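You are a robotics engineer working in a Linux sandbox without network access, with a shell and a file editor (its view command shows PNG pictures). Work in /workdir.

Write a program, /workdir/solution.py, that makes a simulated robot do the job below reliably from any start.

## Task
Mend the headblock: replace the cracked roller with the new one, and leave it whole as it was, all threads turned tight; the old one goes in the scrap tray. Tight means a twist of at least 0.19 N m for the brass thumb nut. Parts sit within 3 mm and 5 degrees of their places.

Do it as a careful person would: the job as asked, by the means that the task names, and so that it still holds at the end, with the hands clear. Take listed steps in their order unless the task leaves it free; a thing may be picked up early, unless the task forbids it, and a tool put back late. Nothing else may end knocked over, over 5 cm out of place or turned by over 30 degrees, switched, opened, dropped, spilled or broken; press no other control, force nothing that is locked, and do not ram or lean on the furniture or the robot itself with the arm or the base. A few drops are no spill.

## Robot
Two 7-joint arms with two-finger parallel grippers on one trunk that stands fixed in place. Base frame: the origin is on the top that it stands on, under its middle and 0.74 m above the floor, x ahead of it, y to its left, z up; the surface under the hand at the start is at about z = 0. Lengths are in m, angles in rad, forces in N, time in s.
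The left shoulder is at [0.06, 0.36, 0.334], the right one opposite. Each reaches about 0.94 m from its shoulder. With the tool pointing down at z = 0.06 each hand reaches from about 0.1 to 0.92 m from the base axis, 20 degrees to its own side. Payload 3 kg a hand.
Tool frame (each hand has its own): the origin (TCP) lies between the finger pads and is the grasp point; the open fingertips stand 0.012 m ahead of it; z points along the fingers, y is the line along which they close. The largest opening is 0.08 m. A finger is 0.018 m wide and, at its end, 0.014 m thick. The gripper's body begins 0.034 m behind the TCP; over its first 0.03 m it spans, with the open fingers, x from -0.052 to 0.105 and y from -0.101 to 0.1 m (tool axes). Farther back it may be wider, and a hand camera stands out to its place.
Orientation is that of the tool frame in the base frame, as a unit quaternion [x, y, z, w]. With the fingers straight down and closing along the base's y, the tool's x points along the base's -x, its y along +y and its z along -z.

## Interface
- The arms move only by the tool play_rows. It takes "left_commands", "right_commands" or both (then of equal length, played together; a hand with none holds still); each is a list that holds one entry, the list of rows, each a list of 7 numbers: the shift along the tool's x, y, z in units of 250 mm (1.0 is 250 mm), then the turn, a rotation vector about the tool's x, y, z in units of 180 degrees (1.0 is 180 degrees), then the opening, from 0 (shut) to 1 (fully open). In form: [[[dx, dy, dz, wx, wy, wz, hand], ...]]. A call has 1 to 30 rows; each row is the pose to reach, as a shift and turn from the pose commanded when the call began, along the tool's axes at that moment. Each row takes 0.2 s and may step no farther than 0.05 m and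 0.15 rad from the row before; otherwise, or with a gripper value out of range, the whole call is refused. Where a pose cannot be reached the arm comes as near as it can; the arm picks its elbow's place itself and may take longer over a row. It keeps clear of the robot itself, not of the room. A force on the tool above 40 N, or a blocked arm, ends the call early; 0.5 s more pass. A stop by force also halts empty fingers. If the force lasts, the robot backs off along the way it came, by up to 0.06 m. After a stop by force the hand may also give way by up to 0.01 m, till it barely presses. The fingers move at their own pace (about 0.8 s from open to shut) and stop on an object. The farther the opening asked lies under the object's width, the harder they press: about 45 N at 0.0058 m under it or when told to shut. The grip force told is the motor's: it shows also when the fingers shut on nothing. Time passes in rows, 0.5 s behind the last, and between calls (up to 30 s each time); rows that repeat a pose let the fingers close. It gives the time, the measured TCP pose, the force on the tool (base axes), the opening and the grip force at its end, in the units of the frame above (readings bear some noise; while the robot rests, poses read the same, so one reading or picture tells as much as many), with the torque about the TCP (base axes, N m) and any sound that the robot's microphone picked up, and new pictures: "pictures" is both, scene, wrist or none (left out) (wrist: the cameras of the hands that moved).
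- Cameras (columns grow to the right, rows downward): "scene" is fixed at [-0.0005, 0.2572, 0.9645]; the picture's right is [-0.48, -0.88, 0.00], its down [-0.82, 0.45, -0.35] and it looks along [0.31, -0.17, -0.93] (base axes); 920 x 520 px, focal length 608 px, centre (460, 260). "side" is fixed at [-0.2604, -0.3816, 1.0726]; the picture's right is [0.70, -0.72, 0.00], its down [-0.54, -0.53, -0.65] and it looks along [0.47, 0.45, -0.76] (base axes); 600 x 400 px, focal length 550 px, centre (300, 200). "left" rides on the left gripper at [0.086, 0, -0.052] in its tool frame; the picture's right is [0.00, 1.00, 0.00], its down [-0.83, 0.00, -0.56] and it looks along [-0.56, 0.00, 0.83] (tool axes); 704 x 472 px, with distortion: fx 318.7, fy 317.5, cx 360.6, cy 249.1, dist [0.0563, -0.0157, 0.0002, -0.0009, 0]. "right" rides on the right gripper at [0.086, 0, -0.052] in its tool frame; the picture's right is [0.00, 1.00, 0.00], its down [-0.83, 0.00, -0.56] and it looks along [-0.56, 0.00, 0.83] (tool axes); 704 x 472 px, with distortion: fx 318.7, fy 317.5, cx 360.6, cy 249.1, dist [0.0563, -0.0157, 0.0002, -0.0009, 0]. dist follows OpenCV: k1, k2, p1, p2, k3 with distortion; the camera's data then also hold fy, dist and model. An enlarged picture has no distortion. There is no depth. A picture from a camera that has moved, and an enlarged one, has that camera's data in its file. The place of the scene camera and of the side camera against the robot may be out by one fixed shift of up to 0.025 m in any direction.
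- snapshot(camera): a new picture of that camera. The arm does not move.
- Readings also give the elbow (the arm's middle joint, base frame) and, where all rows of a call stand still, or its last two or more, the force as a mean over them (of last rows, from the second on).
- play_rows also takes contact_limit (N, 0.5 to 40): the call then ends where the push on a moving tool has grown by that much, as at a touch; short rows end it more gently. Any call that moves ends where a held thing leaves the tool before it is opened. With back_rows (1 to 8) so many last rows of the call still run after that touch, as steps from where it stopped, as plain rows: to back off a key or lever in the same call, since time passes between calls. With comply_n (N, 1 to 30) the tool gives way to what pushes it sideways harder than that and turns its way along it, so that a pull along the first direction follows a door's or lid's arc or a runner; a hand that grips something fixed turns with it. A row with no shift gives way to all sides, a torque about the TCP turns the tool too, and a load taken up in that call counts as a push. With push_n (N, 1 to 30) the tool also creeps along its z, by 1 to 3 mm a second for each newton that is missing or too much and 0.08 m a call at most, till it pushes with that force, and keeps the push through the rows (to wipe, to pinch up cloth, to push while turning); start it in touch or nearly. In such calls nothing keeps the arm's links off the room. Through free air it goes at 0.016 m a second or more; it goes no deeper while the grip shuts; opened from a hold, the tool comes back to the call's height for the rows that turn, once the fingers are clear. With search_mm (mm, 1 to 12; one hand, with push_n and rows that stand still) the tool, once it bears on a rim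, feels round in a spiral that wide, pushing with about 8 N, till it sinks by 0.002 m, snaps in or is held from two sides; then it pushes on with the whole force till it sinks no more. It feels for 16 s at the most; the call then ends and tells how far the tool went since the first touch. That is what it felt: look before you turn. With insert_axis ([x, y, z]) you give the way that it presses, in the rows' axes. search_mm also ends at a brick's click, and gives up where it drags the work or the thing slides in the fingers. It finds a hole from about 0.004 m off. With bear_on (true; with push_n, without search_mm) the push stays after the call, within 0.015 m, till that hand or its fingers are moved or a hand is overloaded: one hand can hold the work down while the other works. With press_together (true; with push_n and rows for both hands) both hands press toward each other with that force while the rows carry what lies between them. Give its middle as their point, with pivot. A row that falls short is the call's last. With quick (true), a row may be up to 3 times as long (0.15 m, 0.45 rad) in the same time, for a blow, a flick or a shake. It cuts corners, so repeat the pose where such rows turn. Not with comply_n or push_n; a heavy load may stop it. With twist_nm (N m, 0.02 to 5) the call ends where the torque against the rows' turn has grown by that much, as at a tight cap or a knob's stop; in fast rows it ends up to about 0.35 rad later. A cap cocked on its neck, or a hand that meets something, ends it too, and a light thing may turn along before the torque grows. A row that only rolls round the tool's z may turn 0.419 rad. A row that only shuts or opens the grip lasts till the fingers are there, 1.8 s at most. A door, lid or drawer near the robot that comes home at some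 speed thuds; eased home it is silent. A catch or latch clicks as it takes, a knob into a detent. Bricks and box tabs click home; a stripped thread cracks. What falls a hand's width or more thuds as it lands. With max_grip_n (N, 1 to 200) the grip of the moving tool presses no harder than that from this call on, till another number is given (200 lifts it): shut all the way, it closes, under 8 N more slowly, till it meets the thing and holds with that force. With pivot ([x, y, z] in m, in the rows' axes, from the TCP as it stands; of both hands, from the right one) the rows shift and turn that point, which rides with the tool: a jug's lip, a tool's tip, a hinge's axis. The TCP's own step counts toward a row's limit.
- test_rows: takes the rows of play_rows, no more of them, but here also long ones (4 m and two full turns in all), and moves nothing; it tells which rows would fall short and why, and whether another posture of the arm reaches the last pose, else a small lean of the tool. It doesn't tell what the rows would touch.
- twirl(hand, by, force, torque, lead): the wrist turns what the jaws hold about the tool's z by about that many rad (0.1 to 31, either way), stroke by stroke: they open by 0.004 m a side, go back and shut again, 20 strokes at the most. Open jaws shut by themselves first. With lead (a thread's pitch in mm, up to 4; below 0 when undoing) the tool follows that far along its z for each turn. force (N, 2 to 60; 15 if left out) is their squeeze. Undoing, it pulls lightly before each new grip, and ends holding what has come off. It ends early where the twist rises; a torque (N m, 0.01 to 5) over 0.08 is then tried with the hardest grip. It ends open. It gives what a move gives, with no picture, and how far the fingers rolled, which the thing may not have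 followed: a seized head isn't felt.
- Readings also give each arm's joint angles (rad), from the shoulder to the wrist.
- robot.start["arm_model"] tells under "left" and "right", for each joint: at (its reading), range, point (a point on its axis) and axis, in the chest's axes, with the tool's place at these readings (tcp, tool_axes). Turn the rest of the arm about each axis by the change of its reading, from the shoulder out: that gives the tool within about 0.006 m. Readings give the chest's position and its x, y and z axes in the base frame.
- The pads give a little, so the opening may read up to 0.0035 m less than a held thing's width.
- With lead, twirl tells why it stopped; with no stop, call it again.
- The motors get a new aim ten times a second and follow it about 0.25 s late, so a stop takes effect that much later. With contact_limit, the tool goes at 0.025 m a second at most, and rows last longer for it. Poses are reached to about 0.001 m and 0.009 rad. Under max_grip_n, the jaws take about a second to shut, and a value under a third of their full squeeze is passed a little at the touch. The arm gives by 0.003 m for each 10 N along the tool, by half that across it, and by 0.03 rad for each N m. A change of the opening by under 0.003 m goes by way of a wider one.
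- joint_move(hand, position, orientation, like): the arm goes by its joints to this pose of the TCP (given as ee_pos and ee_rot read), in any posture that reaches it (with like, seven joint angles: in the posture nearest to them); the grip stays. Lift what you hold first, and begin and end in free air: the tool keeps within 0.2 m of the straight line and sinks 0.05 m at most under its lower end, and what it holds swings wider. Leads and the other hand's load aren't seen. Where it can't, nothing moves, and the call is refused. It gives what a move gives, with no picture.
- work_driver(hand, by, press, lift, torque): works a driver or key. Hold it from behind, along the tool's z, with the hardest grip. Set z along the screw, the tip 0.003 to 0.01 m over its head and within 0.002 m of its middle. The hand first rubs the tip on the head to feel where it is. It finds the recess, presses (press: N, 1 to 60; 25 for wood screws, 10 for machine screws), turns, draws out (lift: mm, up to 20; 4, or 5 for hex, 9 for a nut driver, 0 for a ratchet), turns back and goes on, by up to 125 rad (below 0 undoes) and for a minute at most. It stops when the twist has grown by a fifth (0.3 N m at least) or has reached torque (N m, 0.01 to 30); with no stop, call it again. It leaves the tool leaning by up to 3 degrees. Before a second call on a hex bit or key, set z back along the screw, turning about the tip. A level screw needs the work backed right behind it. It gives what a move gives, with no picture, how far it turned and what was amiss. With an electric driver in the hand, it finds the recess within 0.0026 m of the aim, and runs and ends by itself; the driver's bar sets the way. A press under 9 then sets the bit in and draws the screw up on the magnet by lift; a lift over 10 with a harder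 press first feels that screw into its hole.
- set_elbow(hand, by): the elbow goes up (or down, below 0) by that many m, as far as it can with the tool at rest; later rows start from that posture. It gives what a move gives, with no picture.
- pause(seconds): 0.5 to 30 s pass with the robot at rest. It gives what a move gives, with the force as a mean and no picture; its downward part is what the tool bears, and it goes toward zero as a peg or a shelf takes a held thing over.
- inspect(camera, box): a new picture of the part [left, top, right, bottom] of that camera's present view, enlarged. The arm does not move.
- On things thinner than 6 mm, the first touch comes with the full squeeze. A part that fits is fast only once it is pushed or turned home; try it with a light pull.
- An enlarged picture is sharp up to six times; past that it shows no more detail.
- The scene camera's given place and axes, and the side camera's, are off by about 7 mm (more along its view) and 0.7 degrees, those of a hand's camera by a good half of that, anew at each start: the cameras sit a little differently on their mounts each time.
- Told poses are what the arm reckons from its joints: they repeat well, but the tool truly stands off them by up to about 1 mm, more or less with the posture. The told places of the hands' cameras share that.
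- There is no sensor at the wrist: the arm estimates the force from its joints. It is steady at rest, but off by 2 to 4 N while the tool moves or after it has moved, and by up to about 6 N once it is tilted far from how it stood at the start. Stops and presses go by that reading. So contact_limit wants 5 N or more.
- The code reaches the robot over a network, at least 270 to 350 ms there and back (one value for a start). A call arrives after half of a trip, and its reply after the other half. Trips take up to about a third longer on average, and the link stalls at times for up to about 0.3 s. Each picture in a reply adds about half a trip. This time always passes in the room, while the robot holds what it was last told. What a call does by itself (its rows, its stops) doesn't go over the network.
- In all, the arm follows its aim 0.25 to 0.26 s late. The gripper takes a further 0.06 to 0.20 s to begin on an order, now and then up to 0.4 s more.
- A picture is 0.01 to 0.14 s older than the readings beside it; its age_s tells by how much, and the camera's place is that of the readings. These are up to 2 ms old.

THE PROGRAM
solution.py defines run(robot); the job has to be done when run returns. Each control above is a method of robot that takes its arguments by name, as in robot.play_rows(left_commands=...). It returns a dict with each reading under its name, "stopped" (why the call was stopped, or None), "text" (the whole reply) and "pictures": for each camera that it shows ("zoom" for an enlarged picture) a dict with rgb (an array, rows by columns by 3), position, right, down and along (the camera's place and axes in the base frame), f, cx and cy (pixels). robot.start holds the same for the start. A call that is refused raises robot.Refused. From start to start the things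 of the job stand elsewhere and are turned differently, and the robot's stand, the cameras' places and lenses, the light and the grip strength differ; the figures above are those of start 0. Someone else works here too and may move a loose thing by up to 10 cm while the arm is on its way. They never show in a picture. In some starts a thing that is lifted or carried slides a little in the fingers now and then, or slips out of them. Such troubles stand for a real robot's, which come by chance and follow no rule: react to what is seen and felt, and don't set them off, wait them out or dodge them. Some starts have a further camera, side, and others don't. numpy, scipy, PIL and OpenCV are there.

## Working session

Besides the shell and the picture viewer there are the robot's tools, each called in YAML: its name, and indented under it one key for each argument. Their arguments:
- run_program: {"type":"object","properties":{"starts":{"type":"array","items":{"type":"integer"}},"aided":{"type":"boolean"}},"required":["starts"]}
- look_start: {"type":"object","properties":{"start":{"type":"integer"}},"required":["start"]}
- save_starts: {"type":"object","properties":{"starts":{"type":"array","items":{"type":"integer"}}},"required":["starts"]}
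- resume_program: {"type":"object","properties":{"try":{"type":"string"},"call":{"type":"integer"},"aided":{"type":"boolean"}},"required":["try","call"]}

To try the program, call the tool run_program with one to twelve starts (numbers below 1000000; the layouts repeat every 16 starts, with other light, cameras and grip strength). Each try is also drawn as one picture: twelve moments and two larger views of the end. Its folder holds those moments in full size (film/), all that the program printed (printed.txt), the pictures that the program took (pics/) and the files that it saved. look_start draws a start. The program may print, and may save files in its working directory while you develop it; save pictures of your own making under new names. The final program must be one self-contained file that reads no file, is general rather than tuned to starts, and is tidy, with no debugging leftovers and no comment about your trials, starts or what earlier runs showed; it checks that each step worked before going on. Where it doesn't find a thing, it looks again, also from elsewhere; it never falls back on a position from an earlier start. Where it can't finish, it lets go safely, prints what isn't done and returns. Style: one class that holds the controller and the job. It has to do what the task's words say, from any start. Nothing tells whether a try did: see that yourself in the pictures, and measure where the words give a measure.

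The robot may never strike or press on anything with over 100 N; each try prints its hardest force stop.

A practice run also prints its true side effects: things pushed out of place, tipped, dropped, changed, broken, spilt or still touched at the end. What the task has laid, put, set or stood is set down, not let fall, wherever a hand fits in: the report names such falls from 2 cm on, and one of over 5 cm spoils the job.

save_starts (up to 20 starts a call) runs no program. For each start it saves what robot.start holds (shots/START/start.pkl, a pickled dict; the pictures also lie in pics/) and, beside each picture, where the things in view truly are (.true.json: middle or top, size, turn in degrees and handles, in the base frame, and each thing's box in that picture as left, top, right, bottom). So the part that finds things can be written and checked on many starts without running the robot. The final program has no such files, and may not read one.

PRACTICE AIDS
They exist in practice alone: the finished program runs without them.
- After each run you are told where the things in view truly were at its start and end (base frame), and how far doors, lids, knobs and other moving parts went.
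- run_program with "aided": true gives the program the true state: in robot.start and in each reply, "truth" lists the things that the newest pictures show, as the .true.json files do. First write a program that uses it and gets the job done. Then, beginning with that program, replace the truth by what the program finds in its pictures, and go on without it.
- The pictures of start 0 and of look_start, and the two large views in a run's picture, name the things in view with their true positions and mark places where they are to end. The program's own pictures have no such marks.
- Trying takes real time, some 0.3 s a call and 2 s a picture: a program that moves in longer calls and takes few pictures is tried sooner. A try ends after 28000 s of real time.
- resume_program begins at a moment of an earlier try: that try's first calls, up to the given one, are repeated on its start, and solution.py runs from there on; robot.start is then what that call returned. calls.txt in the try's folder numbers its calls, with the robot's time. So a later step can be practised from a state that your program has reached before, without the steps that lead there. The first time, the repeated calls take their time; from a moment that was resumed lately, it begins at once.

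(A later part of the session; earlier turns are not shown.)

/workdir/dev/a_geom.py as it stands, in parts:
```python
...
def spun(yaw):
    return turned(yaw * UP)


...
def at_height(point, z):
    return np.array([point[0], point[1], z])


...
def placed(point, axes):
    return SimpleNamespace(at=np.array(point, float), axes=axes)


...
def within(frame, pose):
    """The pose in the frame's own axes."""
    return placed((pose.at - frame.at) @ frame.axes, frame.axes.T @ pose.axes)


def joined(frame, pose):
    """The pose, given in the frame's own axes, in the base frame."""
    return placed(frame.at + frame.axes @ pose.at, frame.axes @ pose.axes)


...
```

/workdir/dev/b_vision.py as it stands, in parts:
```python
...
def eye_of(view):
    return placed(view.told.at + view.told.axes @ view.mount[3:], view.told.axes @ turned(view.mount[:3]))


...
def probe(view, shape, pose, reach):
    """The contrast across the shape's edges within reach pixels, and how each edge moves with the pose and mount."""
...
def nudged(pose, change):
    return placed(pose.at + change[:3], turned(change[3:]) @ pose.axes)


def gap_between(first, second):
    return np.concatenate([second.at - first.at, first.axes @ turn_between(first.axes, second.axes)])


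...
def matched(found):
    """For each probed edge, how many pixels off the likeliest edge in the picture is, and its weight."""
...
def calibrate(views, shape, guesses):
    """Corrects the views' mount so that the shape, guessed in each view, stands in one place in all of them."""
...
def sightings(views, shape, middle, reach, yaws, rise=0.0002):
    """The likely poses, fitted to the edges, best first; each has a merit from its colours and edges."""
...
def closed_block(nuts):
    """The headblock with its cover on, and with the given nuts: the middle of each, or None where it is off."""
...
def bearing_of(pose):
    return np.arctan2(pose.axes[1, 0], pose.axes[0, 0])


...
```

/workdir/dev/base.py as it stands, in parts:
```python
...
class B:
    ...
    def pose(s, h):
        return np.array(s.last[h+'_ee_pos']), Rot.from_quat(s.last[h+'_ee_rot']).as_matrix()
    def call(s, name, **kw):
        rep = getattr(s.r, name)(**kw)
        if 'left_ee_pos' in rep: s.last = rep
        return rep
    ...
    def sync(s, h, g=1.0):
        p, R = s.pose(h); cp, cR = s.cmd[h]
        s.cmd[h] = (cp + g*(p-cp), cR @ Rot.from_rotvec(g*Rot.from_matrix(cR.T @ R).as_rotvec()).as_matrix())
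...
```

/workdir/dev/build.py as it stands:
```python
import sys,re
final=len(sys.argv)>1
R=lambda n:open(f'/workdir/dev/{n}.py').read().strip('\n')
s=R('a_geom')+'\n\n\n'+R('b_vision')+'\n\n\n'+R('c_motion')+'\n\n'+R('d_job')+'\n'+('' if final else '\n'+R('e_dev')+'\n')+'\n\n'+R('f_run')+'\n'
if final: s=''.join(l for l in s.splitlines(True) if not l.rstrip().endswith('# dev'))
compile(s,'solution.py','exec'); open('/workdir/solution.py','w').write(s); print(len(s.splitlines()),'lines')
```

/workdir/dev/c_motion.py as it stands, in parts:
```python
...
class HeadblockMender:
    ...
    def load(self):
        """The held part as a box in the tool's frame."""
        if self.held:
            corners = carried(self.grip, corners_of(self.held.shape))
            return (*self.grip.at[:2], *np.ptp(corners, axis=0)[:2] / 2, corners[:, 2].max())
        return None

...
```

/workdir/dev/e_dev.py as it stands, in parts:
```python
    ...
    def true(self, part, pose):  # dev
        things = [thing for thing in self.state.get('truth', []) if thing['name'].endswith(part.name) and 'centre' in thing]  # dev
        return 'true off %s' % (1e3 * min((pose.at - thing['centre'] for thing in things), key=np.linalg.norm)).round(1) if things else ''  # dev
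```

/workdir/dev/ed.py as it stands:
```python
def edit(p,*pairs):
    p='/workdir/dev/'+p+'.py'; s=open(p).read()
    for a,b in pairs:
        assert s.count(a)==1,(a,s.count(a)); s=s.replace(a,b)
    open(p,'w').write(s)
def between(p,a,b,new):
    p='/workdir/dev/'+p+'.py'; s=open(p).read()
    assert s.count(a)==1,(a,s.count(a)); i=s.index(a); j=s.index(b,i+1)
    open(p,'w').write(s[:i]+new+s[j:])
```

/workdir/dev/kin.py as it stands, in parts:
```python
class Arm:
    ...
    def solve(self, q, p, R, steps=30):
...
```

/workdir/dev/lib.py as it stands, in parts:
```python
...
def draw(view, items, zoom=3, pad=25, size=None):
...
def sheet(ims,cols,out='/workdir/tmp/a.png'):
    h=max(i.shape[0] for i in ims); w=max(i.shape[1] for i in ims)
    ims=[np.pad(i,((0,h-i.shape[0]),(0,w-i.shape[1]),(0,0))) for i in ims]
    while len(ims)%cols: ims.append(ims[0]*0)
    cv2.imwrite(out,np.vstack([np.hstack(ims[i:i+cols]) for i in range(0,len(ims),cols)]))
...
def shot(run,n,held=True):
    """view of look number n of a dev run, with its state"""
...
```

resume_program:
  try: "018_start5"
  call: 75

```text
start 5: the program crashed; ended at 169 s after 7 calls; force stops 1, the hardest at 40 N; side effects: head nut1 is still touched; picture: runs/019_start5/film.png
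truly, at the start (base frame, m): headblock middle [0.216, 0.125, 0.035], turned -92.0 degrees; new roller middle [0.228, 0.34, 0.014], turned 18.0 degrees; head cover middle [0.216, 0.125, 0.053], turned -92.0 degrees; brass thumb nut middle [0.218, 0.203, 0.065], turned -92.0 degrees; brass thumb nut middle [0.214, 0.047, 0.065], turned -92.0 degrees; cracked roller middle [0.203, 0.089, 0.034], turned -92.0 degrees; scrap tray top [0.229, -0.088, 0.004], turned -65.0 degrees; headblock leaflet middle [0.463, 0.12, 0.133], turned -84.0 degrees; green tour shirt middle [0.343, 0.591, 0.032], its own corners (two of the hem, then the upper outer ends) [[0.264, 0.587, 0.001], [0.336, 0.595, 0.001], [0.392, 0.493, 0.001], [0.288, 0.668, 0.001]], the middle of its top edge [0.427, 0.569, 0.005], 20% lying open; green tile block middle [0.56, 0.46, 0.048], turned 89.0 degrees; step one key middle [0.443, 0.789, 0.123], slid to -0.0 (shut 0.0, open 0.003); step two key middle [0.485, 0.789, 0.123], slid to -0.0 (shut 0.0, open 0.003); step three key middle [0.527, 0.789, 0.123], slid to -0.0 (shut 0.0, open 0.003); step four key middle [0.569, 0.789, 0.123], slid to -0.0 (shut 0.0, open 0.003); scrap tray middle [0.229, -0.088, 0.014], turned -65.0 degrees; fifth c synthesiser key middle [0.275, 0.795, 0.124], turned to -0.0 degrees (shut 0.0, open 4.0)
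truly, at the end (base frame, m): headblock middle [0.216, 0.124, 0.035], turned -92.0 degrees; new roller middle [0.228, 0.34, 0.014], turned 18.0 degrees; head cover middle [0.216, 0.124, 0.053], turned -92.0 degrees; brass thumb nut middle [0.361, -0.149, 0.007], turned -81.0 degrees; brass thumb nut middle [0.214, 0.046, 0.065], turned -32.0 degrees; cracked roller middle [0.203, 0.089, 0.034], turned -92.0 degrees; scrap tray top [0.229, -0.088, 0.004], turned -65.0 degrees; scrap tray middle [0.229, -0.088, 0.014], turned -65.0 degrees; headblock leaflet middle [0.463, 0.12, 0.133], turned -84.0 degrees; green spares tray middle [0.265, 0.34, 0.006], turned -90.0 degrees; red tour shirt middle [0.337, -0.369, 0.032], its own corners (two of the hem, then the upper outer ends) [[0.416, -0.365, 0.001], [0.344, -0.373, 0.001], [0.288, -0.271, 0.001], [0.392, -0.446, 0.001]], the middle of its top edge [0.253, -0.347, 0.005], 20% lying open; green tile block middle [0.56, 0.46, 0.048], turned 89.0 degrees; step four key middle [0.569, 0.789, 0.123], slid to -0.0 (shut 0.0, open 0.003)
truly, parts that move: step one key slides from 0 (shut) to 3 (open) mm: -0 at the start, -0 to -0 on the way, -0 at the end; step two key slides from 0 (shut) to 3 (open) mm: -0 at the start, -0 to -0 on the way, -0 at the end; step three key slides from 0 (shut) to 3 (open) mm: -0 at the start, -0 to -0 on the way, -0 at the end; step four key slides from 0 (shut) to 3 (open) mm: -0 at the start, -0 to -0 on the way, -0 at the end; fifth c synthesiser key turns from 0 (shut) to 4 (open) degrees: -0 at the start, -0 to -0 on the way, -0 at the end
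start t155.5 [0. 0. 0.] yaw 23 F [0.8, -0.6, 1.8] T [0.05, 0.16, 0.02] q [ 0.39  0.34  0.71  2.57 -0.62  0.38  1.26] el [ 0.19 -0.25  0.61] 
open fwd t160.4 [-0.8  0.4 -0.3] yaw -67 F [0.1, -0.7, 0.4] T [-0.08, 0.05, 0.07] q [-0.2   0.87  1.24  2.49 -1.31  0.84 -3.04] el [ 0.33 -0.33  0.52] 
open back t163.9 [-0.8  0.5  0.1] yaw 22 F [0.5, -1.0, 0.4] T [-0.06, 0.1, 0.15] q [ 0.38  0.34  0.72  2.57 -0.64  0.38  1.28] el [ 0.19 -0.25  0.61] 
held 2 t166.8 [-0.6 -0.7  0. ] yaw 68 F [0.0, -6.1, 1.5] T [-0.04, 0.08, 0.09] q [ 0.2   0.41  0.87  2.55 -0.8   0.44  0.6 ] el [ 0.22 -0.26  0.6 ] 
held 4 t168.1 [-0.7 -0.7  0.2] yaw 81 F [0.2, 2.5, -1.3] T [-0.11, -0.26, 0.09] q [ 0.17  0.43  0.9   2.55 -0.84  0.46  0.39] el [ 0.22 -0.27  0.6 ] stopped in row 2 (right hand): the force on the tool passed its limit at 40 N (the reading
Traceback (most recent call last):
  File "solution.py", line 85, in run
    brief(f'held {k}', b.play(h, [at((k - 1) * np.pi / 8, 0, 0.0000625 * (k - 1)), at(k * np.pi / 8, 0, 0.0000625 * k)]))
                       ~~~~~~^^^^^^^^^^^^^^^^^^^^^^^^^^^^^^^^^^^^^^^^^^^^^^^^^^^^^^^^^^^^^^^^^^^^^^^^^^^^^^^^^^^^^^^^^^^
  File "solution.py", line 33, in play
    rep = s.call('play_rows', **{h+'_commands': s.rows(h, part)}, **kw)
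  File "solution.py", line 15, in call
    rep = getattr(s.r, name)(**kw)
Refused: row 1 steps farther than a row can; nothing moved
```

```bash
cd /workdir && cat > dev/e13.py <<'EOF'

def run(robot):
    b = B(robot); h = 'right'; b.grip[h] = 0.0
    p0, R0 = b.pose(h)
    def brief(tag, rep):
        p, R = b.pose(h)
        print(tag, 't%.1f' % rep['time_s'], ((p - p0) * 1e3).round(1), 'a %.0f' % np.degrees(ang()), 'tilt %.1f' % np.degrees(np.arccos(-R[2,2])), 'F', rep['right_wrist_force'], 'q', np.round(rep['right_joint angles'], 2), (rep['stopped'] or '')[10:18], (rep['stopped'] or '')[50:75])
    def at(a, g, dz=0): return (p0 + [0, 0, dz], Rot.from_euler('z', a).as_matrix() @ R0, g)
    def ang(): return (np.arctan2(*(b.pose(h)[1] @ R0.T)[[1, 0], 0]) + .3) % (2 * np.pi) - .3
    def rows(poses, **kw):
        rep = None
        for i in range(0, len(poses), 30):
            p, R = b.cmd[h]; out = []; last = np.zeros(3)
            for q, S, g in poses[i:i+30]:
                w = Rot.from_matrix(R.T @ S).as_rotvec(); w2 = w * (1 - 2*np.pi/max(np.linalg.norm(w), 1e-6))
                last = w if np.linalg.norm(w - last) < np.pi else w2
                out.append([float(x) for x in (*(R.T @ (q-p)/0.25), *(last/np.pi), g)])
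            rep = b.call('play_rows', right_commands=[out], **kw); b.cmd[h] = poses[i:i+30][-1][:2]
            if rep['stopped']: b.sync(h); break
        return rep
    def back():
        a = ang(); rows([(*b.cmd[h], .46)] * 2 + [at(a, .46)] + [at(x, .46) for x in np.linspace(a, 0, 14)[1:]] + [at(0, .46), at(0, 0), at(0, 0)])
    def stroke(step, g=0, **kw):
        n = int(np.ceil(4.7 / step)); brief(f'stroke {step} g{g} {kw}', rows([at(x, g, x * .00016) for x in np.linspace(0, 4.7, n + 1)[1:]], **kw)); back()
    stroke(.4, contact_limit=15); stroke(.2, contact_limit=15); stroke(.1, contact_limit=15)
    stroke(.2, contact_limit=25)
    rows([at(0, .46)] * 2); stroke(.4, .46, contact_limit=8)
    for turn in (2.3, 4.3):
        q = np.array(b.last['right_joint angles']); q[6] -= turn; p, R = b.pose(h)
        try:
            rep = b.call('joint_move', hand=h, position=(p + [0, 0, turn * .00016]).tolist(), orientation=Rot.from_matrix(Rot.from_euler('z', turn).as_matrix() @ R).as_quat().tolist(), like=q.tolist()); b.sync(h); brief('joint', rep)
            print('   ', [x for x in rep['text'].split('\n') if not x.startswith(('left_', 'right_', 'chest', 'time_s'))])
        except robot.Refused as e: print('refused', e)
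        back()
EOF
cat dev/base.py dev/e13.py > solution.py
```

```text
(no output)
```

resume_program:
  try: "018_start5"
  call: 75

```text
start 5: the program ran to its end; ended at 236 s after 16 calls; force stops 1, the hardest at 40 N; side effects: head nut1 is still touched; picture: runs/020_start5/film.png
truly, at the start (base frame, m): headblock middle [0.216, 0.125, 0.035], turned -92.0 degrees; new roller middle [0.228, 0.34, 0.014], turned 18.0 degrees; head cover middle [0.216, 0.125, 0.053], turned -92.0 degrees; brass thumb nut middle [0.218, 0.203, 0.065], turned -92.0 degrees; brass thumb nut middle [0.214, 0.047, 0.065], turned -92.0 degrees; cracked roller middle [0.203, 0.089, 0.034], turned -92.0 degrees; scrap tray top [0.229, -0.088, 0.004], turned -65.0 degrees; headblock leaflet middle [0.463, 0.12, 0.133], turned -84.0 degrees; green tour shirt middle [0.343, 0.591, 0.032], its own corners (two of the hem, then the upper outer ends) [[0.264, 0.587, 0.001], [0.336, 0.595, 0.001], [0.392, 0.493, 0.001], [0.288, 0.668, 0.001]], the middle of its top edge [0.427, 0.569, 0.005], 20% lying open; green tile block middle [0.56, 0.46, 0.048], turned 89.0 degrees; step one key middle [0.443, 0.789, 0.123], slid to -0.0 (shut 0.0, open 0.003); step two key middle [0.485, 0.789, 0.123], slid to -0.0 (shut 0.0, open 0.003); step three key middle [0.527, 0.789, 0.123], slid to -0.0 (shut 0.0, open 0.003); step four key middle [0.569, 0.789, 0.123], slid to -0.0 (shut 0.0, open 0.003); scrap tray middle [0.229, -0.088, 0.014], turned -65.0 degrees; fifth c synthesiser key middle [0.275, 0.795, 0.124], turned to -0.0 degrees (shut 0.0, open 4.0)
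truly, at the end (base frame, m): headblock middle [0.216, 0.124, 0.035], turned -91.0 degrees; new roller middle [0.228, 0.34, 0.014], turned 18.0 degrees; head cover middle [0.216, 0.124, 0.053], turned -91.0 degrees; brass thumb nut middle [0.361, -0.149, 0.007], turned -81.0 degrees; brass thumb nut middle [0.214, 0.046, 0.068], turned 67.0 degrees; cracked roller middle [0.204, 0.088, 0.034], turned -91.0 degrees; scrap tray top [0.229, -0.088, 0.004], turned -65.0 degrees; scrap tray middle [0.229, -0.088, 0.014], turned -65.0 degrees; headblock leaflet middle [0.463, 0.12, 0.133], turned -84.0 degrees; green spares tray middle [0.265, 0.34, 0.006], turned -90.0 degrees; red tour shirt middle [0.337, -0.369, 0.032], its own corners (two of the hem, then the upper outer ends) [[0.416, -0.365, 0.001], [0.344, -0.373, 0.001], [0.288, -0.271, 0.001], [0.392, -0.446, 0.001]], the middle of its top edge [0.253, -0.347, 0.005], 20% lying open; green tile block middle [0.56, 0.46, 0.048], turned 89.0 degrees; step four key middle [0.569, 0.789, 0.123], slid to -0.0 (shut 0.0, open 0.003)
truly, parts that move: step one key slides from 0 (shut) to 3 (open) mm: -0 at the start, -0 to -0 on the way, -0 at the end; step two key slides from 0 (shut) to 3 (open) mm: -0 at the start, -0 to -0 on the way, -0 at the end; step three key slides from 0 (shut) to 3 (open) mm: -0 at the start, -0 to -0 on the way, -0 at the end; step four key slides from 0 (shut) to 3 (open) mm: -0 at the start, -0 to -0 on the way, -0 at the end; fifth c synthesiser key turns from 0 (shut) to 4 (open) degrees: -0 at the start, -0 to -0 on the way, -0 at the end
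stroke 0.4 g0 {'contact_limit': 15} t157.2 [-0.5 -0.6  0.1] a 62 tilt 0.2 F [0.1, -2.0, 1.9] q [ 0.16  0.44  0.91  2.54 -0.84  0.46  0.33]  row 5 ( ol passed its limit at 40
stroke 0.2 g0 {'contact_limit': 15} t168.3 [ 0.5 -1.3  1. ] a 269 tilt 0.2 F [-1.2, -6.4, 1.4] q [-0.2   0.86  1.24  2.49 -1.3   0.84 -3.03]  
stroke 0.1 g0 {'contact_limit': 15} t185.7 [ 0.2 -1.2  0.3] a 269 tilt 0.3 F [-0.1, -6.7, 1.3] q [-0.2   0.86  1.24  2.49 -1.3   0.83 -3.03]  
stroke 0.2 g0 {'contact_limit': 25} t197.5 [ 0.5 -1.1  1.1] a 269 tilt 0.1 F [-0.9, -6.0, 2.8] q [-0.2   0.86  1.24  2.49 -1.3   0.84 -3.04]  
stroke 0.4 g0.46 {'contact_limit': 8} t208.6 [0.2 0.3 0.8] a 269 tilt 0.4 F [0.6, 0.2, 0.9] q [-0.2   0.87  1.24  2.49 -1.31  0.84 -3.03]  
joint t218.2 [ 0.7 -0.6  0.1] a 131 tilt 0.3 F [0.7, -0.1, 2.3] q [ 0.35  0.35  0.74  2.57 -0.65  0.39 -1.02]  
    ['stops so far: 1, the hardest at 40 N']
joint t230.5 [ 0.  -0.2  0.1] a 247 tilt 0.0 F [2.3, 1.8, 0.6] q [ 0.78  0.26  0.37  2.6  -0.3   0.32 -3.28]  
    ['stops so far: 1, the hardest at 40 N']
```

```bash
cd /workdir && python3 dev/build.py; cat dev/truth.py; cat > tmp/t3.py <<'EOF'
import json,glob,numpy as np
for s in range(16):
    T={}
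    for f in glob.glob(f'/workdir/shots/{s}/**/*.true.json',recursive=True):
        d=json.load(open(f)); d=d['things'] if isinstance(d,dict) else d
        for t in d:
            c=t.get('centre') or t.get('top')
            if c: T[(t['name'],round(c[0],2),round(c[1],2))]=c
    out=[]
    for k in ('thumb nut','cracked','new roller','scrap tray'):
        for (n,x,y),c in sorted(T.items()):
            if k in n: out.append('%s (%.2f,%5.2f) R%.2f L%.2f'%(k[:3],x,y,np.hypot(x-.06,y+.36),np.hypot(x-.06,y-.36)))
    print('%2d'%s,' | '.join(out))
EOF
python3 tmp/t3.py
```

```text
1600 lines
import glob,json,numpy as np
def layout(s):
    T={}
    for f in glob.glob(f'/workdir/shots/{s%16}/pics/*.true.json'):
        for t in json.load(open(f))['things']:
            t.setdefault('centre',t.get('top')); T[(t['name'],tuple(t['centre']))]=t
    return list(T.values())
def named(T,name): return [t for t in T if t['name']==name]
 0 thu (0.30, 0.08) R0.50 L0.37 | thu (0.32, 0.23) R0.64 L0.29 | cra (0.30, 0.12) R0.54 L0.34 | new (0.21, 0.16) R0.54 L0.25 | scr (0.18,-0.04) R0.34 L0.42
 1 thu (0.27, 0.03) R0.44 L0.39 | thu (0.35, 0.16) R0.60 L0.35 | cra (0.28, 0.07) R0.48 L0.36 | new (0.30, 0.26) R0.66 L0.26 | scr (0.31,-0.15) R0.33 L0.57
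 2 thu (0.36, 0.25) R0.68 L0.32 | thu (0.37, 0.09) R0.55 L0.41 | cra (0.36, 0.13) R0.57 L0.38 | new (0.26, 0.21) R0.60 L0.25 | scr (0.29,-0.10) R0.35 L0.51
 3 thu (0.23, 0.10) R0.49 L0.31 | thu (0.24,-0.05) R0.36 L0.45 | cra (0.23,-0.01) R0.39 L0.41 | new (0.07, 0.14) R0.50 L0.22 | scr (0.24,-0.18) R0.25 L0.57
 4 thu (0.34,-0.09) R0.39 L0.53 | thu (0.34, 0.07) R0.51 L0.40 | cra (0.33,-0.04) R0.42 L0.48 | new (0.23, 0.13) R0.52 L0.29 | scr (0.15,-0.09) R0.28 L0.46
 5 thu (0.21, 0.05) R0.44 L0.34 | thu (0.22, 0.20) R0.58 L0.23 | cra (0.20, 0.09) R0.47 L0.30 | new (0.23, 0.34) R0.72 L0.17 | scr (0.23,-0.09) R0.32 L0.48
 6 thu (0.14, 0.18) R0.55 L0.20 | thu (0.19, 0.03) R0.41 L0.35 | cra (0.17, 0.07) R0.44 L0.31 | new (0.29, 0.09) R0.51 L0.35 | scr (0.28,-0.17) R0.29 L0.57
 7 thu (0.16, 0.23) R0.60 L0.16 | thu (0.17, 0.07) R0.44 L0.31 | cra (0.16, 0.12) R0.49 L0.26 | new (0.36, 0.18) R0.62 L0.35 | scr (0.32,-0.00) R0.44 L0.44
 8 thu (0.19, 0.04) R0.42 L0.35 | thu (0.23, 0.19) R0.58 L0.24 | cra (0.19, 0.08) R0.46 L0.31 | new (0.36, 0.26) R0.69 L0.32 | scr (0.29,-0.09) R0.35 L0.51
 9 thu (0.14, 0.09) R0.46 L0.28 | thu (0.19,-0.06) R0.33 L0.44 | cra (0.16,-0.03) R0.34 L0.40 | new (0.14, 0.18) R0.55 L0.20 | scr (0.33,-0.20) R0.31 L0.62
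10 thu (0.18,-0.04) R0.34 L0.42 | thu (0.25, 0.10) R0.50 L0.32 | cra (0.19, 0.01) R0.39 L0.37 | new (0.26, 0.19) R0.59 L0.26 | scr (0.28,-0.19) R0.28 L0.59
11 thu (0.21, 0.04) R0.43 L0.35 | thu (0.31, 0.16) R0.58 L0.32 | cra (0.23, 0.08) R0.47 L0.33 | new (0.23, 0.31) R0.69 L0.18 | scr (0.25,-0.14) R0.29 L0.53
12 thu (0.24, 0.20) R0.59 L0.24 | thu (0.26, 0.05) R0.46 L0.37 | cra (0.24, 0.09) R0.48 L0.32 | new (0.37, 0.25) R0.68 L0.33 | scr (0.28,-0.09) R0.35 L0.50
13 thu (0.25,-0.09) R0.33 L0.49 | thu (0.36, 0.01) R0.48 L0.46 | cra (0.27,-0.05) R0.37 L0.46 | new (0.12, 0.16) R0.52 L0.21 | scr (0.30,-0.31) R0.25 L0.71
14 thu (0.24, 0.06) R0.46 L0.35 | thu (0.29, 0.21) R0.61 L0.27 | cra (0.24, 0.10) R0.49 L0.32 | new (0.29, 0.35) R0.75 L0.23 | scr (0.29,-0.13) R0.33 L0.54
15 thu (0.19, 0.19) R0.57 L0.21 | thu (0.23, 0.04) R0.43 L0.36 | cra (0.21, 0.08) R0.46 L0.32 | new (0.33, 0.35) R0.76 L0.27 | scr (0.27,-0.14) R0.30 L0.54
```

```bash
cd /workdir && dev/lg 018_start6 0 45 "look|LEAF|TRAY" | grep -v -E "LEAFLET|TRAY" | sed -E 's/ \| [^|]*\| [^|]*$//' | cut -c1-150; grep -h mount runs/018_start*/log.txt | cut -c1-140; dev/lg 018_start4 300 420 "look|regrip|stop" | grep -v -E "LEAFLET|TRAY" | cut -c1-190
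```

```text
3.9 STEP find the headblock
15.6 sight [] | [0.1686 0.1098 0.0001] c0.96 q0.36 t0
15.6 plan 0 margin 0.055 room 0.126 [0.1686 0.1098 0.21 ] yaw 20
21.1 sight [] | [ 0.1642 0.1146 -0. ] c1.07 q0.34 t0
21.1 plan 0 margin 0.068 room 0.044 [0.1877 0.123 0.125 ] yaw 20
23.6 sight [] | [ 0.1653 0.1104 -0.0002] c0.97 q0.38 t0
23.6 plan 0 margin 0.071 room 0.080 [0.1653 0.1104 0.15 ] yaw 80
27.1 sight [] | [0.1617 0.1066 0. ] c1.05 q0.29 t0
27.1 plan 0 margin 0.059 room 0.066 [0.1541 0.1131 0.14 ] yaw 140
30.5 sight [] | [0.1627 0.1067 0. ] c1.04 q0.31 t0
30.5 plan 0 margin 0.050 room 0.044 [0.1391 0.0984 0.125 ] yaw -160
34.1 sight [] | [ 0.1656 0.1029 -0.0002] c1.07 q0.41 t0
34.1 plan 0 margin 0.061 room 0.116 [0.1656 0.1029 0.2 ] yaw -160
36.6 sight [] | [0.167 0.0976 0.0002] c1.06 q0.42 t0
36.6 mount [ 0.3858 -1.9452 -0.6214] [ 2.6587 -0.9483 2.5361] [0.4645 0.364 0.2505 0.2674 0.4178 0.4154] [0.1653 0.1073 0. ]
36.6 TROUBLE the views of the headblock disagree
38.5 STEP find the headblock
40.9 mount [1.5069 0.5238 0.5576] [ 0.7665  9.7818 -0.1783] [0.4508 0.3905 0.2994 0.3721 0.3859 0.4126] [ 0.3058 -0.0372  0.    ]
80.9 mount [-0.1905  0.0384 -0.3655] [ 2.8033  4.8442 -6.5059] [0.917  0.858  0.8559 0.9398 0.8768] [ 0.3033 -0.0394  0.    ]
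39.4 mount [-0.0601 -0.3439 -0.0993] [0.0187 1.5765 7.2092] [0.901  0.8422 0.8575 0.8644 0.9022 0.9188] [0.3658 0.1671 0.    ]
483.4 stop stopped in row 3 (right hand): the torque grew by the amount asked; the commanded pose is now the measured one [0.3627 0.244  0.0
602.2 stop stopped in row 3 (right hand): the torque grew by the amount asked; the commanded pose is now the measured one [0.3689 0.0874 0.0
37.5 mount [-0.0933  0.1441  0.4172] [ 1.7103 -2.61   -6.1218] [0.8972 0.8737 0.7895 0.8673 0.877  0.925 ] [0.2357 0.0243 0.    ]
35.3 mount [-0.0715  0.4255 -0.2258] [-0.5615 -0.2002  1.4249] [0.8432 0.8249 0.7993 0.8164 0.9168 0.9178] [ 0.3379 -0.0096  0.    ]
38.1 mount [ 0.1044  0.2893 -0.3039] [-1.1319  2.7166  1.705 ] [0.8852 0.7981 0.8376 0.7739 0.9178 0.8994] [0.2155 0.1248 0.    ]
529.0 stop stopped in row 8 (right hand): the torque grew by the amount asked; the commanded pose is now the measured one [0.2158 0.2006 0.0
652.8 stop stopped in row 4 (right hand): the torque grew by the amount asked; the commanded pose is now the measured one [0.2135 0.0442 0.0
659.2 stop stopped in row 3 (right hand): the torque grew by the amount asked; the commanded pose is now the measured one [0.2136 0.0443 0.0
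36.6 mount [ 0.3858 -1.9452 -0.6214] [ 2.6587 -0.9483  2.5361] [0.4645 0.364  0.2505 0.2674 0.4178 0.4154] [0.1653 0.1073 0.    ]
74.6 mount [0.2897 0.4828 0.8835] [-5.1535 -2.0253  4.401 ] [0.4775 0.3022 0.2202 0.184  0.426  0.4188] [0.1662 0.1051 0.    ]
114.1 mount [ 0.4475 -1.1115 -0.0512] [ 0.0388 -0.9638  3.065 ] [0.4916 0.3013 0.1587 0.3251 0.4186 0.442 ] [0.165  0.1085 0.    ]
153.2 mount [ 0.2536 -2.887  -0.9107] [ 5.4175 -1.2648  2.327 ] [0.4543 0.336  0.2174 0.2393 0.4139 0.4549] [0.1657 0.1061 0.    ]
190.8 mount [ 0.2763 -0.2411  0.2692] [-2.1915 -1.6097  3.2184] [0.3952 0.3117 0.2099 0.3161 0.4168 0.4377] [0.1665 0.1038 0.    ]
230.4 mount [ 0.3505 -1.2777  0.0003] [ 0.4855 -1.8117  4.6446] [0.5249 0.3463 0.254  0.288  0.4287 0.4186] [0.1652 0.1077 0.    ]
269.5 mount [ 0.3425 -2.1897 -1.1865] [ 3.4045 -1.2041  2.6645] [0.4891 0.3347 0.228  0.2608 0.4024 0.4268] [0.1657 0.1068 0.    ]
307.4 mount [ 0.1115 -0.7002  0.4724] [-2.2472 -1.3399  0.5991] [0.3214 0.2952 0.2289 0.1046 0.4025 0.4122] [0.166  0.1058 0.    ]
38.9 mount [-0.0576  0.2778  0.0094] [ 1.8806 -1.0691  3.2252] [0.8993 0.8921 0.7966 0.6958 0.8809 0.9202] [0.1652 0.152  0.    ]
998.7 stop stopped in row 4 (right hand): the torque grew by the amount asked; the commanded pose is now the measured one [0.1572 0.2282 0.0
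1119.1 stop stopped in row 22 (right hand): the torque grew by the amount asked; the commanded pose is now the measured one [0.1753 0.0723 0
39.4 mount [-0.14   -0.0019 -0.0774] [1.1048 2.6577 3.3234] [0.9133 0.9048 0.8536 0.7776 0.9329 0.9213] [0.1639 0.01   0.    ]
777.8 stop stopped in row 3 (right hand): the torque grew by the amount asked; the commanded pose is now the measured one [0.1427 0.076  0.0
1056.1 stop stopped in row 10 (right hand): the torque grew by the amount asked; the commanded pose is now the measured one [ 0.177  -0.0813
1101.1 stop stopped in row 2 (right hand): the torque grew by the amount asked; the commanded pose is now the measured one [ 0.1742 -0.0885 
303.8 grip nut q 1.00 [ 0.0126 -0.9614 0.0279 -0.006 -0.451 -0. ] w 0.0243 true off [0.3 0.2 0.1]
307.6 lower gap 0.1 off [-0.2 -0.4] [ 2.1 -1. 1. ]
310.4 STEP take off the cover
310.4 plan 0 margin 0.093 room 0.009 [ 0.3379 -0.013 0.061 ] yaw 91
313.9 block q 0.86 s 229 [ 0.3382 -0.015 0.0002] [ 0.3406 -1.995 0.2377] turn -0.32 true off [ 0.2 -1. -34.8]
315.8 fetch cover q 0.96 [ 0.3382 -0.0139 0.0523] [-0.0699 1.093 -0.2295] true off [ 0.2 0.1 -0.7]
319.1 lower gap -0.6 off [-0.5 0.3] [-0.6 1.4 0.8]
321.0 width 0.0495 41.6 [-0.3 -0.2 1.5]
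323.0 plan 32 margin 0.030 room 0.017 [ 0.3599 -0.2498 0.0175] yaw 120
326.5 grip cover q 0.82 [ 0.6579 -0.1922 -0.2696 0.0063 -0.2215 0.1485] w 0.0495 true off [ 0.3 -0.3 -0.5]
330.3 lower gap 0.1 off [-0.1 -0.5] [ 0.5 0.2 -2.8]
332.7 plan 12 margin 0.092 room 0.113 [ 0.3382 -0.015 0.18 ] yaw 120
335.3 sight ['BLOCK'] | [0.2038 0.0371 0.0001] c1.15 q0.10 t0 | [0.2196 0.0221 0.0002] c1.11 q0.10 t0 | [ 0.2311 0.0999 -0. ] c1.08 q0.07 t0
335.3 block q 0.46 s 247 [ 0.3374 -0.0137 0. ] [-0.7872 1.3267 0.0108] turn 0.09 true off [ -0.6 0.3 -35. ]
335.3 STEP put the cracked roller in the scrap tray
335.3 plan 14 margin 0.026 room 0.230 [ 0.148 -0.0853 0.27 ] yaw 120
338.7 plan 0 margin 0.114 room 0.005 [0.3487 0.0226 0.0445] yaw 146
342.0 sight ['BLOCK'] | [ 0.2199 0.0274 -0.0004] c1.01 q0.10 t0 | [0.2222 0.0252 0.0001] c1.13 q0.07 t0 | [0.2257 0.0961 0.0001] c1.04 q0.08 t0
342.0 block q 0.38 s 215 [ 0.3373 -0.0147 0. ] [-0.1797 -1.0367 0.0406] turn 0.01 true off [ -0.7 -0.7 -35. ]
344.2 fetch cracked roller q 0.16 [0.3502 0.0222 0.0355] [1.7071 0.6692 1.5054] true off [24.2 72.2 1.5]
344.2 plan 0 margin 0.114 room 0.005 [0.3485 0.0216 0.0445] yaw 146
346.2 sight ['BLOCK'] | [0.2214 0.03 0. ] c1.12 q0.11 t0 | [ 0.2194 0.0277 -0.0005] c1.04 q0.09 t0 | [0.2207 0.0905 0.0005] c1.05 q0.07 t0
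346.2 block q 0.37 s 211 [ 0.3375 -0.0146 0.0002] [0.2272 0.0846 0.171 ] turn 0.04 true off [ -0.5 -0.6 -34.8]
348.6 fetch cracked roller q 0.20 [0.3505 0.0187 0.0324] [ 1.8471 -2.9438 -1.6196] true off [24.5 68.7 -1.6]
348.6 plan 0 margin 0.114 room 0.005 [0.3487 0.0216 0.0445] yaw 146
350.8 sight ['BLOCK'] | [0.2212 0.03 0.0001] c1.12 q0.12 t0 | [ 0.2195 0.0262 -0.0001] c1.05 q0.10 t0 | [0.2258 0.096 0.0001] c1.06 q0.07 t0
350.8 block q 0.39 s 219 [ 0.3372 -0.0142 -0.0001] [-0.2608 0.4546 -0.109 ] turn -0.01 true off [ -0.8 -0.2 -35.1]
353.3 fetch cracked roller q 0.20 [0.3506 0.0221 0.0332] [ 2.1714 -0.0122 -0.7981] true off [24.6 72.1 -0.8]
353.3 plan 0 margin 0.114 room 0.005 [0.3484 0.0221 0.0445] yaw 146
355.6 sight ['BLOCK'] | [ 0.2192 0.0267 -0.0002] c1.03 q0.10 t0 | [0.2253 0.0945 0. ] c1.05 q0.10 t0 | [0.2217 0.024 0.0004] c1.13 q0.06 t0
355.6 block q 0.39 s 222 [ 0.3372 -0.0139 0. ] [-0.015 0.2488 0.0158] turn -0.02 true off [ -0.8 0.1 -35. ]
357.9 fetch cracked roller q 0.19 [0.3468 0.0243 0.0351] [-1.6119 1.9092 1.0815] true off [20.8 74.3 1.1]
357.9 TROUBLE the cracked roller is not where it seemed to be
359.6 STEP put the cracked roller in the scrap tray
373.5 sight ['BLOCK'] | [0.1969 0.04 0.0002] c1.02 q0.09 t0 | [0.2035 0.0377 0.0001] c1.03 q0.08 t0 | [ 0.2161 0.0996 -0. ] c0.97 q0.07 t0
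373.5 block q 0.46 s 335 [ 0.337 -0.0148 -0. ] [-0.2438 -0.907 -0.0105] turn -0.33 true off [ -1. -0.8 -35. ]
373.5 plan 0 margin 0.114 room 0.083 [0.3484 0.0223 0.16 ] yaw 90
378.6 plan 0 margin 0.114 room 0.078 [0.3484 0.0223 0.16 ] yaw 170
382.2 plan 0 margin 0.114 room 0.078 [0.3484 0.0223 0.16 ] yaw 10
387.8 sight ['OLD_ROLLER'] | [ 0.327 -0.0504 0.0339] c0.95 q0.84 t0 | [0.2197 0.0088 0.0004] c0.99 q0.35 t16 | [0.2318 0.0066 0.0276] c0.84 q0.28 t50 | [ 0.3269 -0.0511 0.0528] c0.76 q0.27 t
387.8 fallen cracked roller [ 0.327 -0.0504 0.0339] tilt 0 true off [ 1. -0.4 -0.1]
387.8 plan 0 margin 0.069 room -0.007 [ 0.327 -0.0504 0.0444] yaw -0
396.1 fetch cracked roller q 0.71 [ 0.3267 -0.0499 0.0342] [-0.2908 0.4717 0.3466] true off [0.7 0.1 0.2]
398.8 lower gap 21.5 off [-0.2 -0. ] [1.7 1.2 0.4]
400.0 lower gap 21.5 off [-0.1 0.1] [-0.7 -0.4 -0.1]
400.0 TROUBLE the fingers meet something beside the cracked roller
401.6 STEP put the cracked roller in the scrap tray
412.1 sight ['BLOCK'] | [ 0.2028 0.0382 -0.0002] c1.03 q0.07 t0 | [0.2017 0.0406 0. ] c1.02 q0.07 t0 | [ 0.2159 0.0995 -0.0004] c0.98 q0.07 t0
412.1 block q 0.46 s 339 [ 0.3369 -0.0148 -0.0001] [-0.034 0.0658 -0.0644] turn 0.04 true off [ -1.1 -0.8 -35.1]
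412.1 plan 11 margin 0.026 room 0.167 [ 0.1488 -0.0867 0.27 ] yaw 90
417.5 sight ['OLD_ROLLER']
417.5 sight ['OLD_ROLLER'] | [ 0.2074 -0.0252 0.0672] c0.81 q0.42 t62 | [ 0.2091 -0.0197 0.0568] c0.40 q0.42 t62
417.5 plan 1 margin 0.034 room 0.032 [ 0.2074 -0.0252 0.0717] yaw -95
```

```bash
cd /workdir && cat > tmp/t4.py <<'EOF'
exec(open('/workdir/dev/lib.py').read())
shape=closed_block([s+NUT_SEAT*UP for s in STUDS])
ims=[]
for n in (4,5,6,7,8,9):
    v=shot('018_start6',n); v.mount=np.zeros(6)
    ims.append(draw(v,[(shape,placed([0.165,0.107,0],spun(np.radians(-70))))],size=480))
sheet(ims,3)
EOF
python3 tmp/t4.py
```

```text
(no output)
```

View /workdir/tmp/a.png

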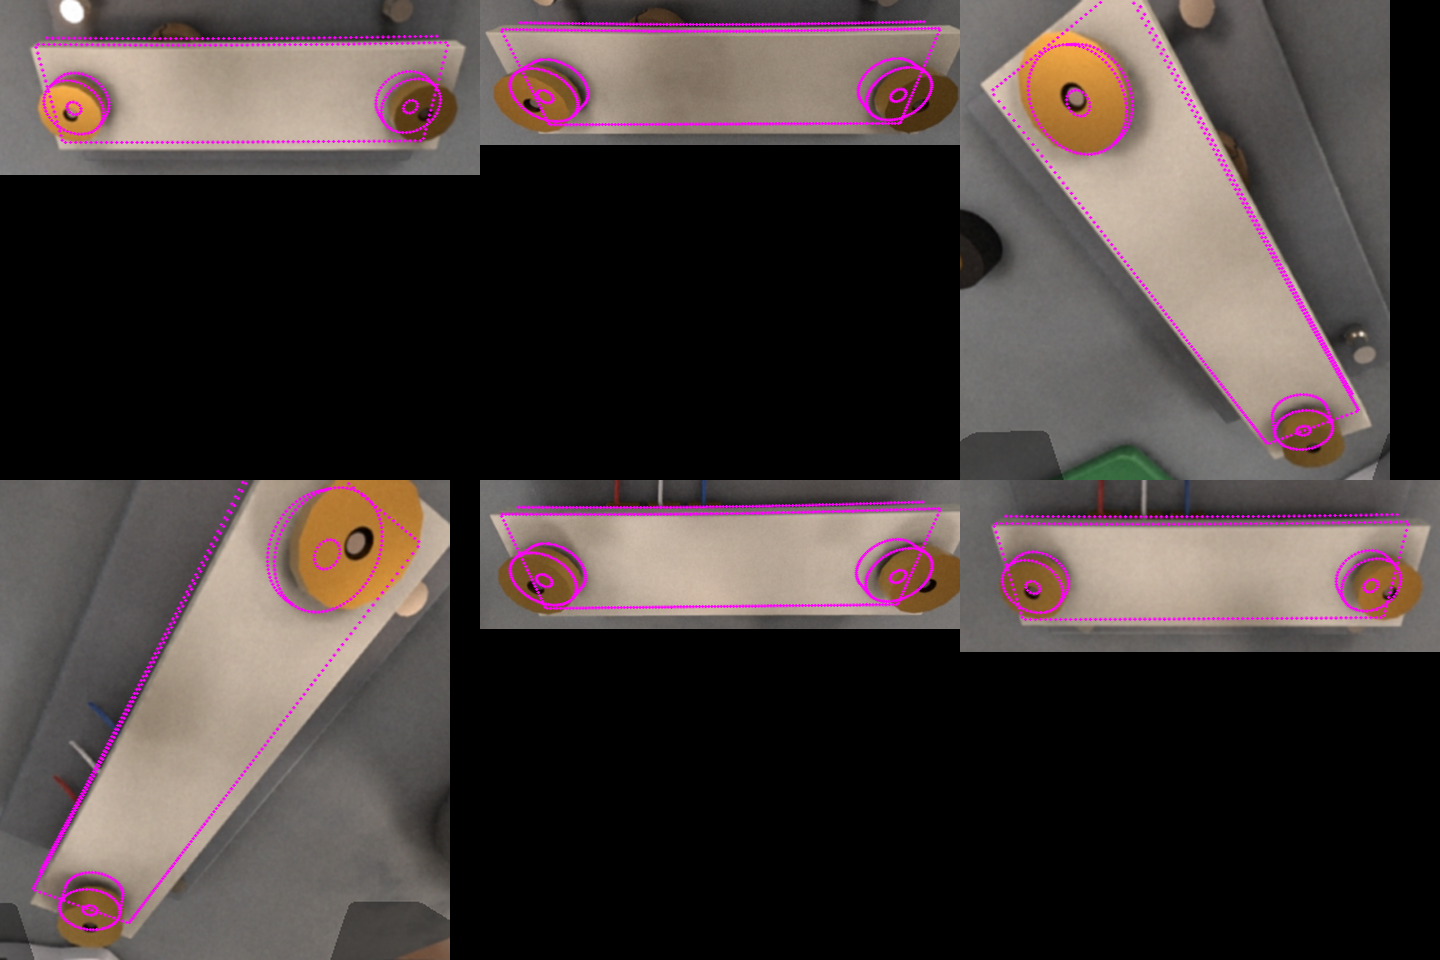

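```bash
cd /workdir && cat > tmp/ed4.py <<'EOF'
exec(open('/workdir/dev/ed.py').read())
between('b_vision','def calibrate(views','# ---------------------------------------------------------------- finding things','''def calibrate(views, shape, guesses):
    """Corrects the views' mount so that the shape, guessed in each view, stands on the table in one place in all."""
    pose, mount = placed(at_height(guesses[0].at, 0), guesses[0].axes), views[0].mount
    scales = np.array([0.01] * 3 + [0.006] * 3 + [0.02, 0.02, 0, 0, 0, 0.1])
    away = np.concatenate([mount / scales[:6], np.zeros(6)])
    from_eye = [within(eye_of(view), fit([view], shape, guess, [0.005] * 3 + [0.02] * 3, rounds=6))
                for view, guess in zip(views, guesses)]
    for rough in (True, True, False, False, False, False):
        owns = [joined(eye_of(view), own) if rough else pose for view, own in zip(views, from_eye)]
        probes = [(found, own) for view, own in zip(views, owns) if (found := probe(view, shape, own, 4))]
        offsets, firm = np.hstack([matched(found) for found, _ in probes])
        offsets += np.concatenate([found.by_pose @ gap_between(pose, own) for found, own in probes])
        rates = np.vstack([np.hstack([found.by_mount, found.by_pose]) for found, _ in probes]) * scales
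        step = np.zeros(12)
        for width in (30, 8, 4, 2, 1) if rough else (1, 0.8, 0.8):
            weights = 0.2 * firm / (1 + ((offsets - rates @ step) / width) ** 2)
            step = np.linalg.solve(rates.T * weights @ rates + np.eye(12), rates.T * weights @ offsets - away)
        away += step
        mount += (step * scales)[:6]
        pose = nudged(pose, (step * scales)[6:])
    return pose


''')
EOF
python3 tmp/ed4.py; cat > tmp/t4.py <<'EOF'
exec(open('/workdir/dev/lib.py').read())
shape=closed_block([s+NUT_SEAT*UP for s in STUDS])
for run,first in (('018_start6',4),('018_start6',13),('018_start13',4),('018_start2',4),('018_start3',4),('018_start7',4),('016_start0',4),('016_start1',4)):
    V=[shot(run,n) for n in range(first,first+6)]; mount=np.zeros(6); G=[]; t0=time.time(); out=[]
    blk=V[0].st.block
    for v in V:
        v.mount=mount; yaws=bearing_of(blk)+np.radians(np.arange(-32,33,4))
        f=max((p for z in (0,-0.012,0.012) for p in sightings([v],shape,at_height(blk.at,z),0.13,yaws,0.006)[:1]),key=lambda p:p.merit)
        G.append(f); out.append('%.2f/%.0f'%(f.quality,f.at[2]*1e3))
    pose=calibrate(V,shape,G)
    print(run,*out,np.degrees(mount[:3]).round(2),(mount[3:]*1e3).round(1),np.array([fit([v],shape,pose,np.zeros(6),rounds=1).quality for v in V]).round(2),pose.at,'%.1fs'%(time.time()-t0))
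EOF
python3 tmp/t4.py
```

```text
018_start6 0.85/12 0.79/11 0.77/12 0.79/12 0.83/12 0.90/11 [ 0.2  -0.04 -0.58] [-2.9 -4.2 10.7] [0.85 0.79 0.76 0.79 0.85 0.9 ] [0.1657 0.1065 0.    ] 4.3s
018_start6 0.85/12 0.81/11 0.76/11 0.77/11 0.83/11 0.91/11 [ 0.14 -0.52  0.13] [-1.9 -4.4 10.5] [0.85 0.8  0.77 0.79 0.89 0.91] [0.1659 0.1063 0.    ] 4.2s
018_start13 0.91/-9 0.87/-9 0.81/-9 0.81/-9 0.94/-8 0.89/-9 [-0.21 -0.05 -0.2 ] [ 3.   4.8 -6.6] [0.91 0.87 0.8  0.82 0.93 0.88] [ 0.3034 -0.0394  0.    ] 4.0s
018_start2 0.90/5 0.83/5 0.85/5 0.81/5 0.90/5 0.91/5 [-0.06 -0.34 -0.1 ] [0.  1.6 7.2] [0.9  0.84 0.86 0.86 0.9  0.92] [0.3658 0.1671 0.    ] 3.8s
018_start3 0.90/-4 0.87/-4 0.78/-4 0.86/-4 0.92/-3 0.93/-4 [-0.09  0.14  0.42] [ 1.7 -2.6 -6.1] [0.9  0.87 0.79 0.87 0.88 0.93] [0.2357 0.0243 0.    ] 3.9s
018_start7 0.90/3 0.90/3 0.82/3 0.82/3 0.89/3 0.91/3 [-0.06  0.27  0.01] [ 1.9 -1.1  3.2] [0.9  0.89 0.79 0.7  0.88 0.92] [0.1652 0.152  0.    ] 3.2s
016_start0 0.92/1 0.87/2 0.88/1 0.86/2 0.93/2 0.92/1 [ 0.08  0.03 -0.01] [5.5 4.5 4.8] [0.93 0.87 0.89 0.82 0.92 0.93] [0.3111 0.1557 0.    ] 4.6s
016_start1 0.90/3 0.78/3 0.81/3 0.86/3 0.93/3 0.92/3 [-0.41  0.26 -0.08] [ 1.1 -2.6  2.5] [0.89 0.8  0.83 0.84 0.89 0.92] [0.3088 0.0933 0.    ] 4.0s
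```

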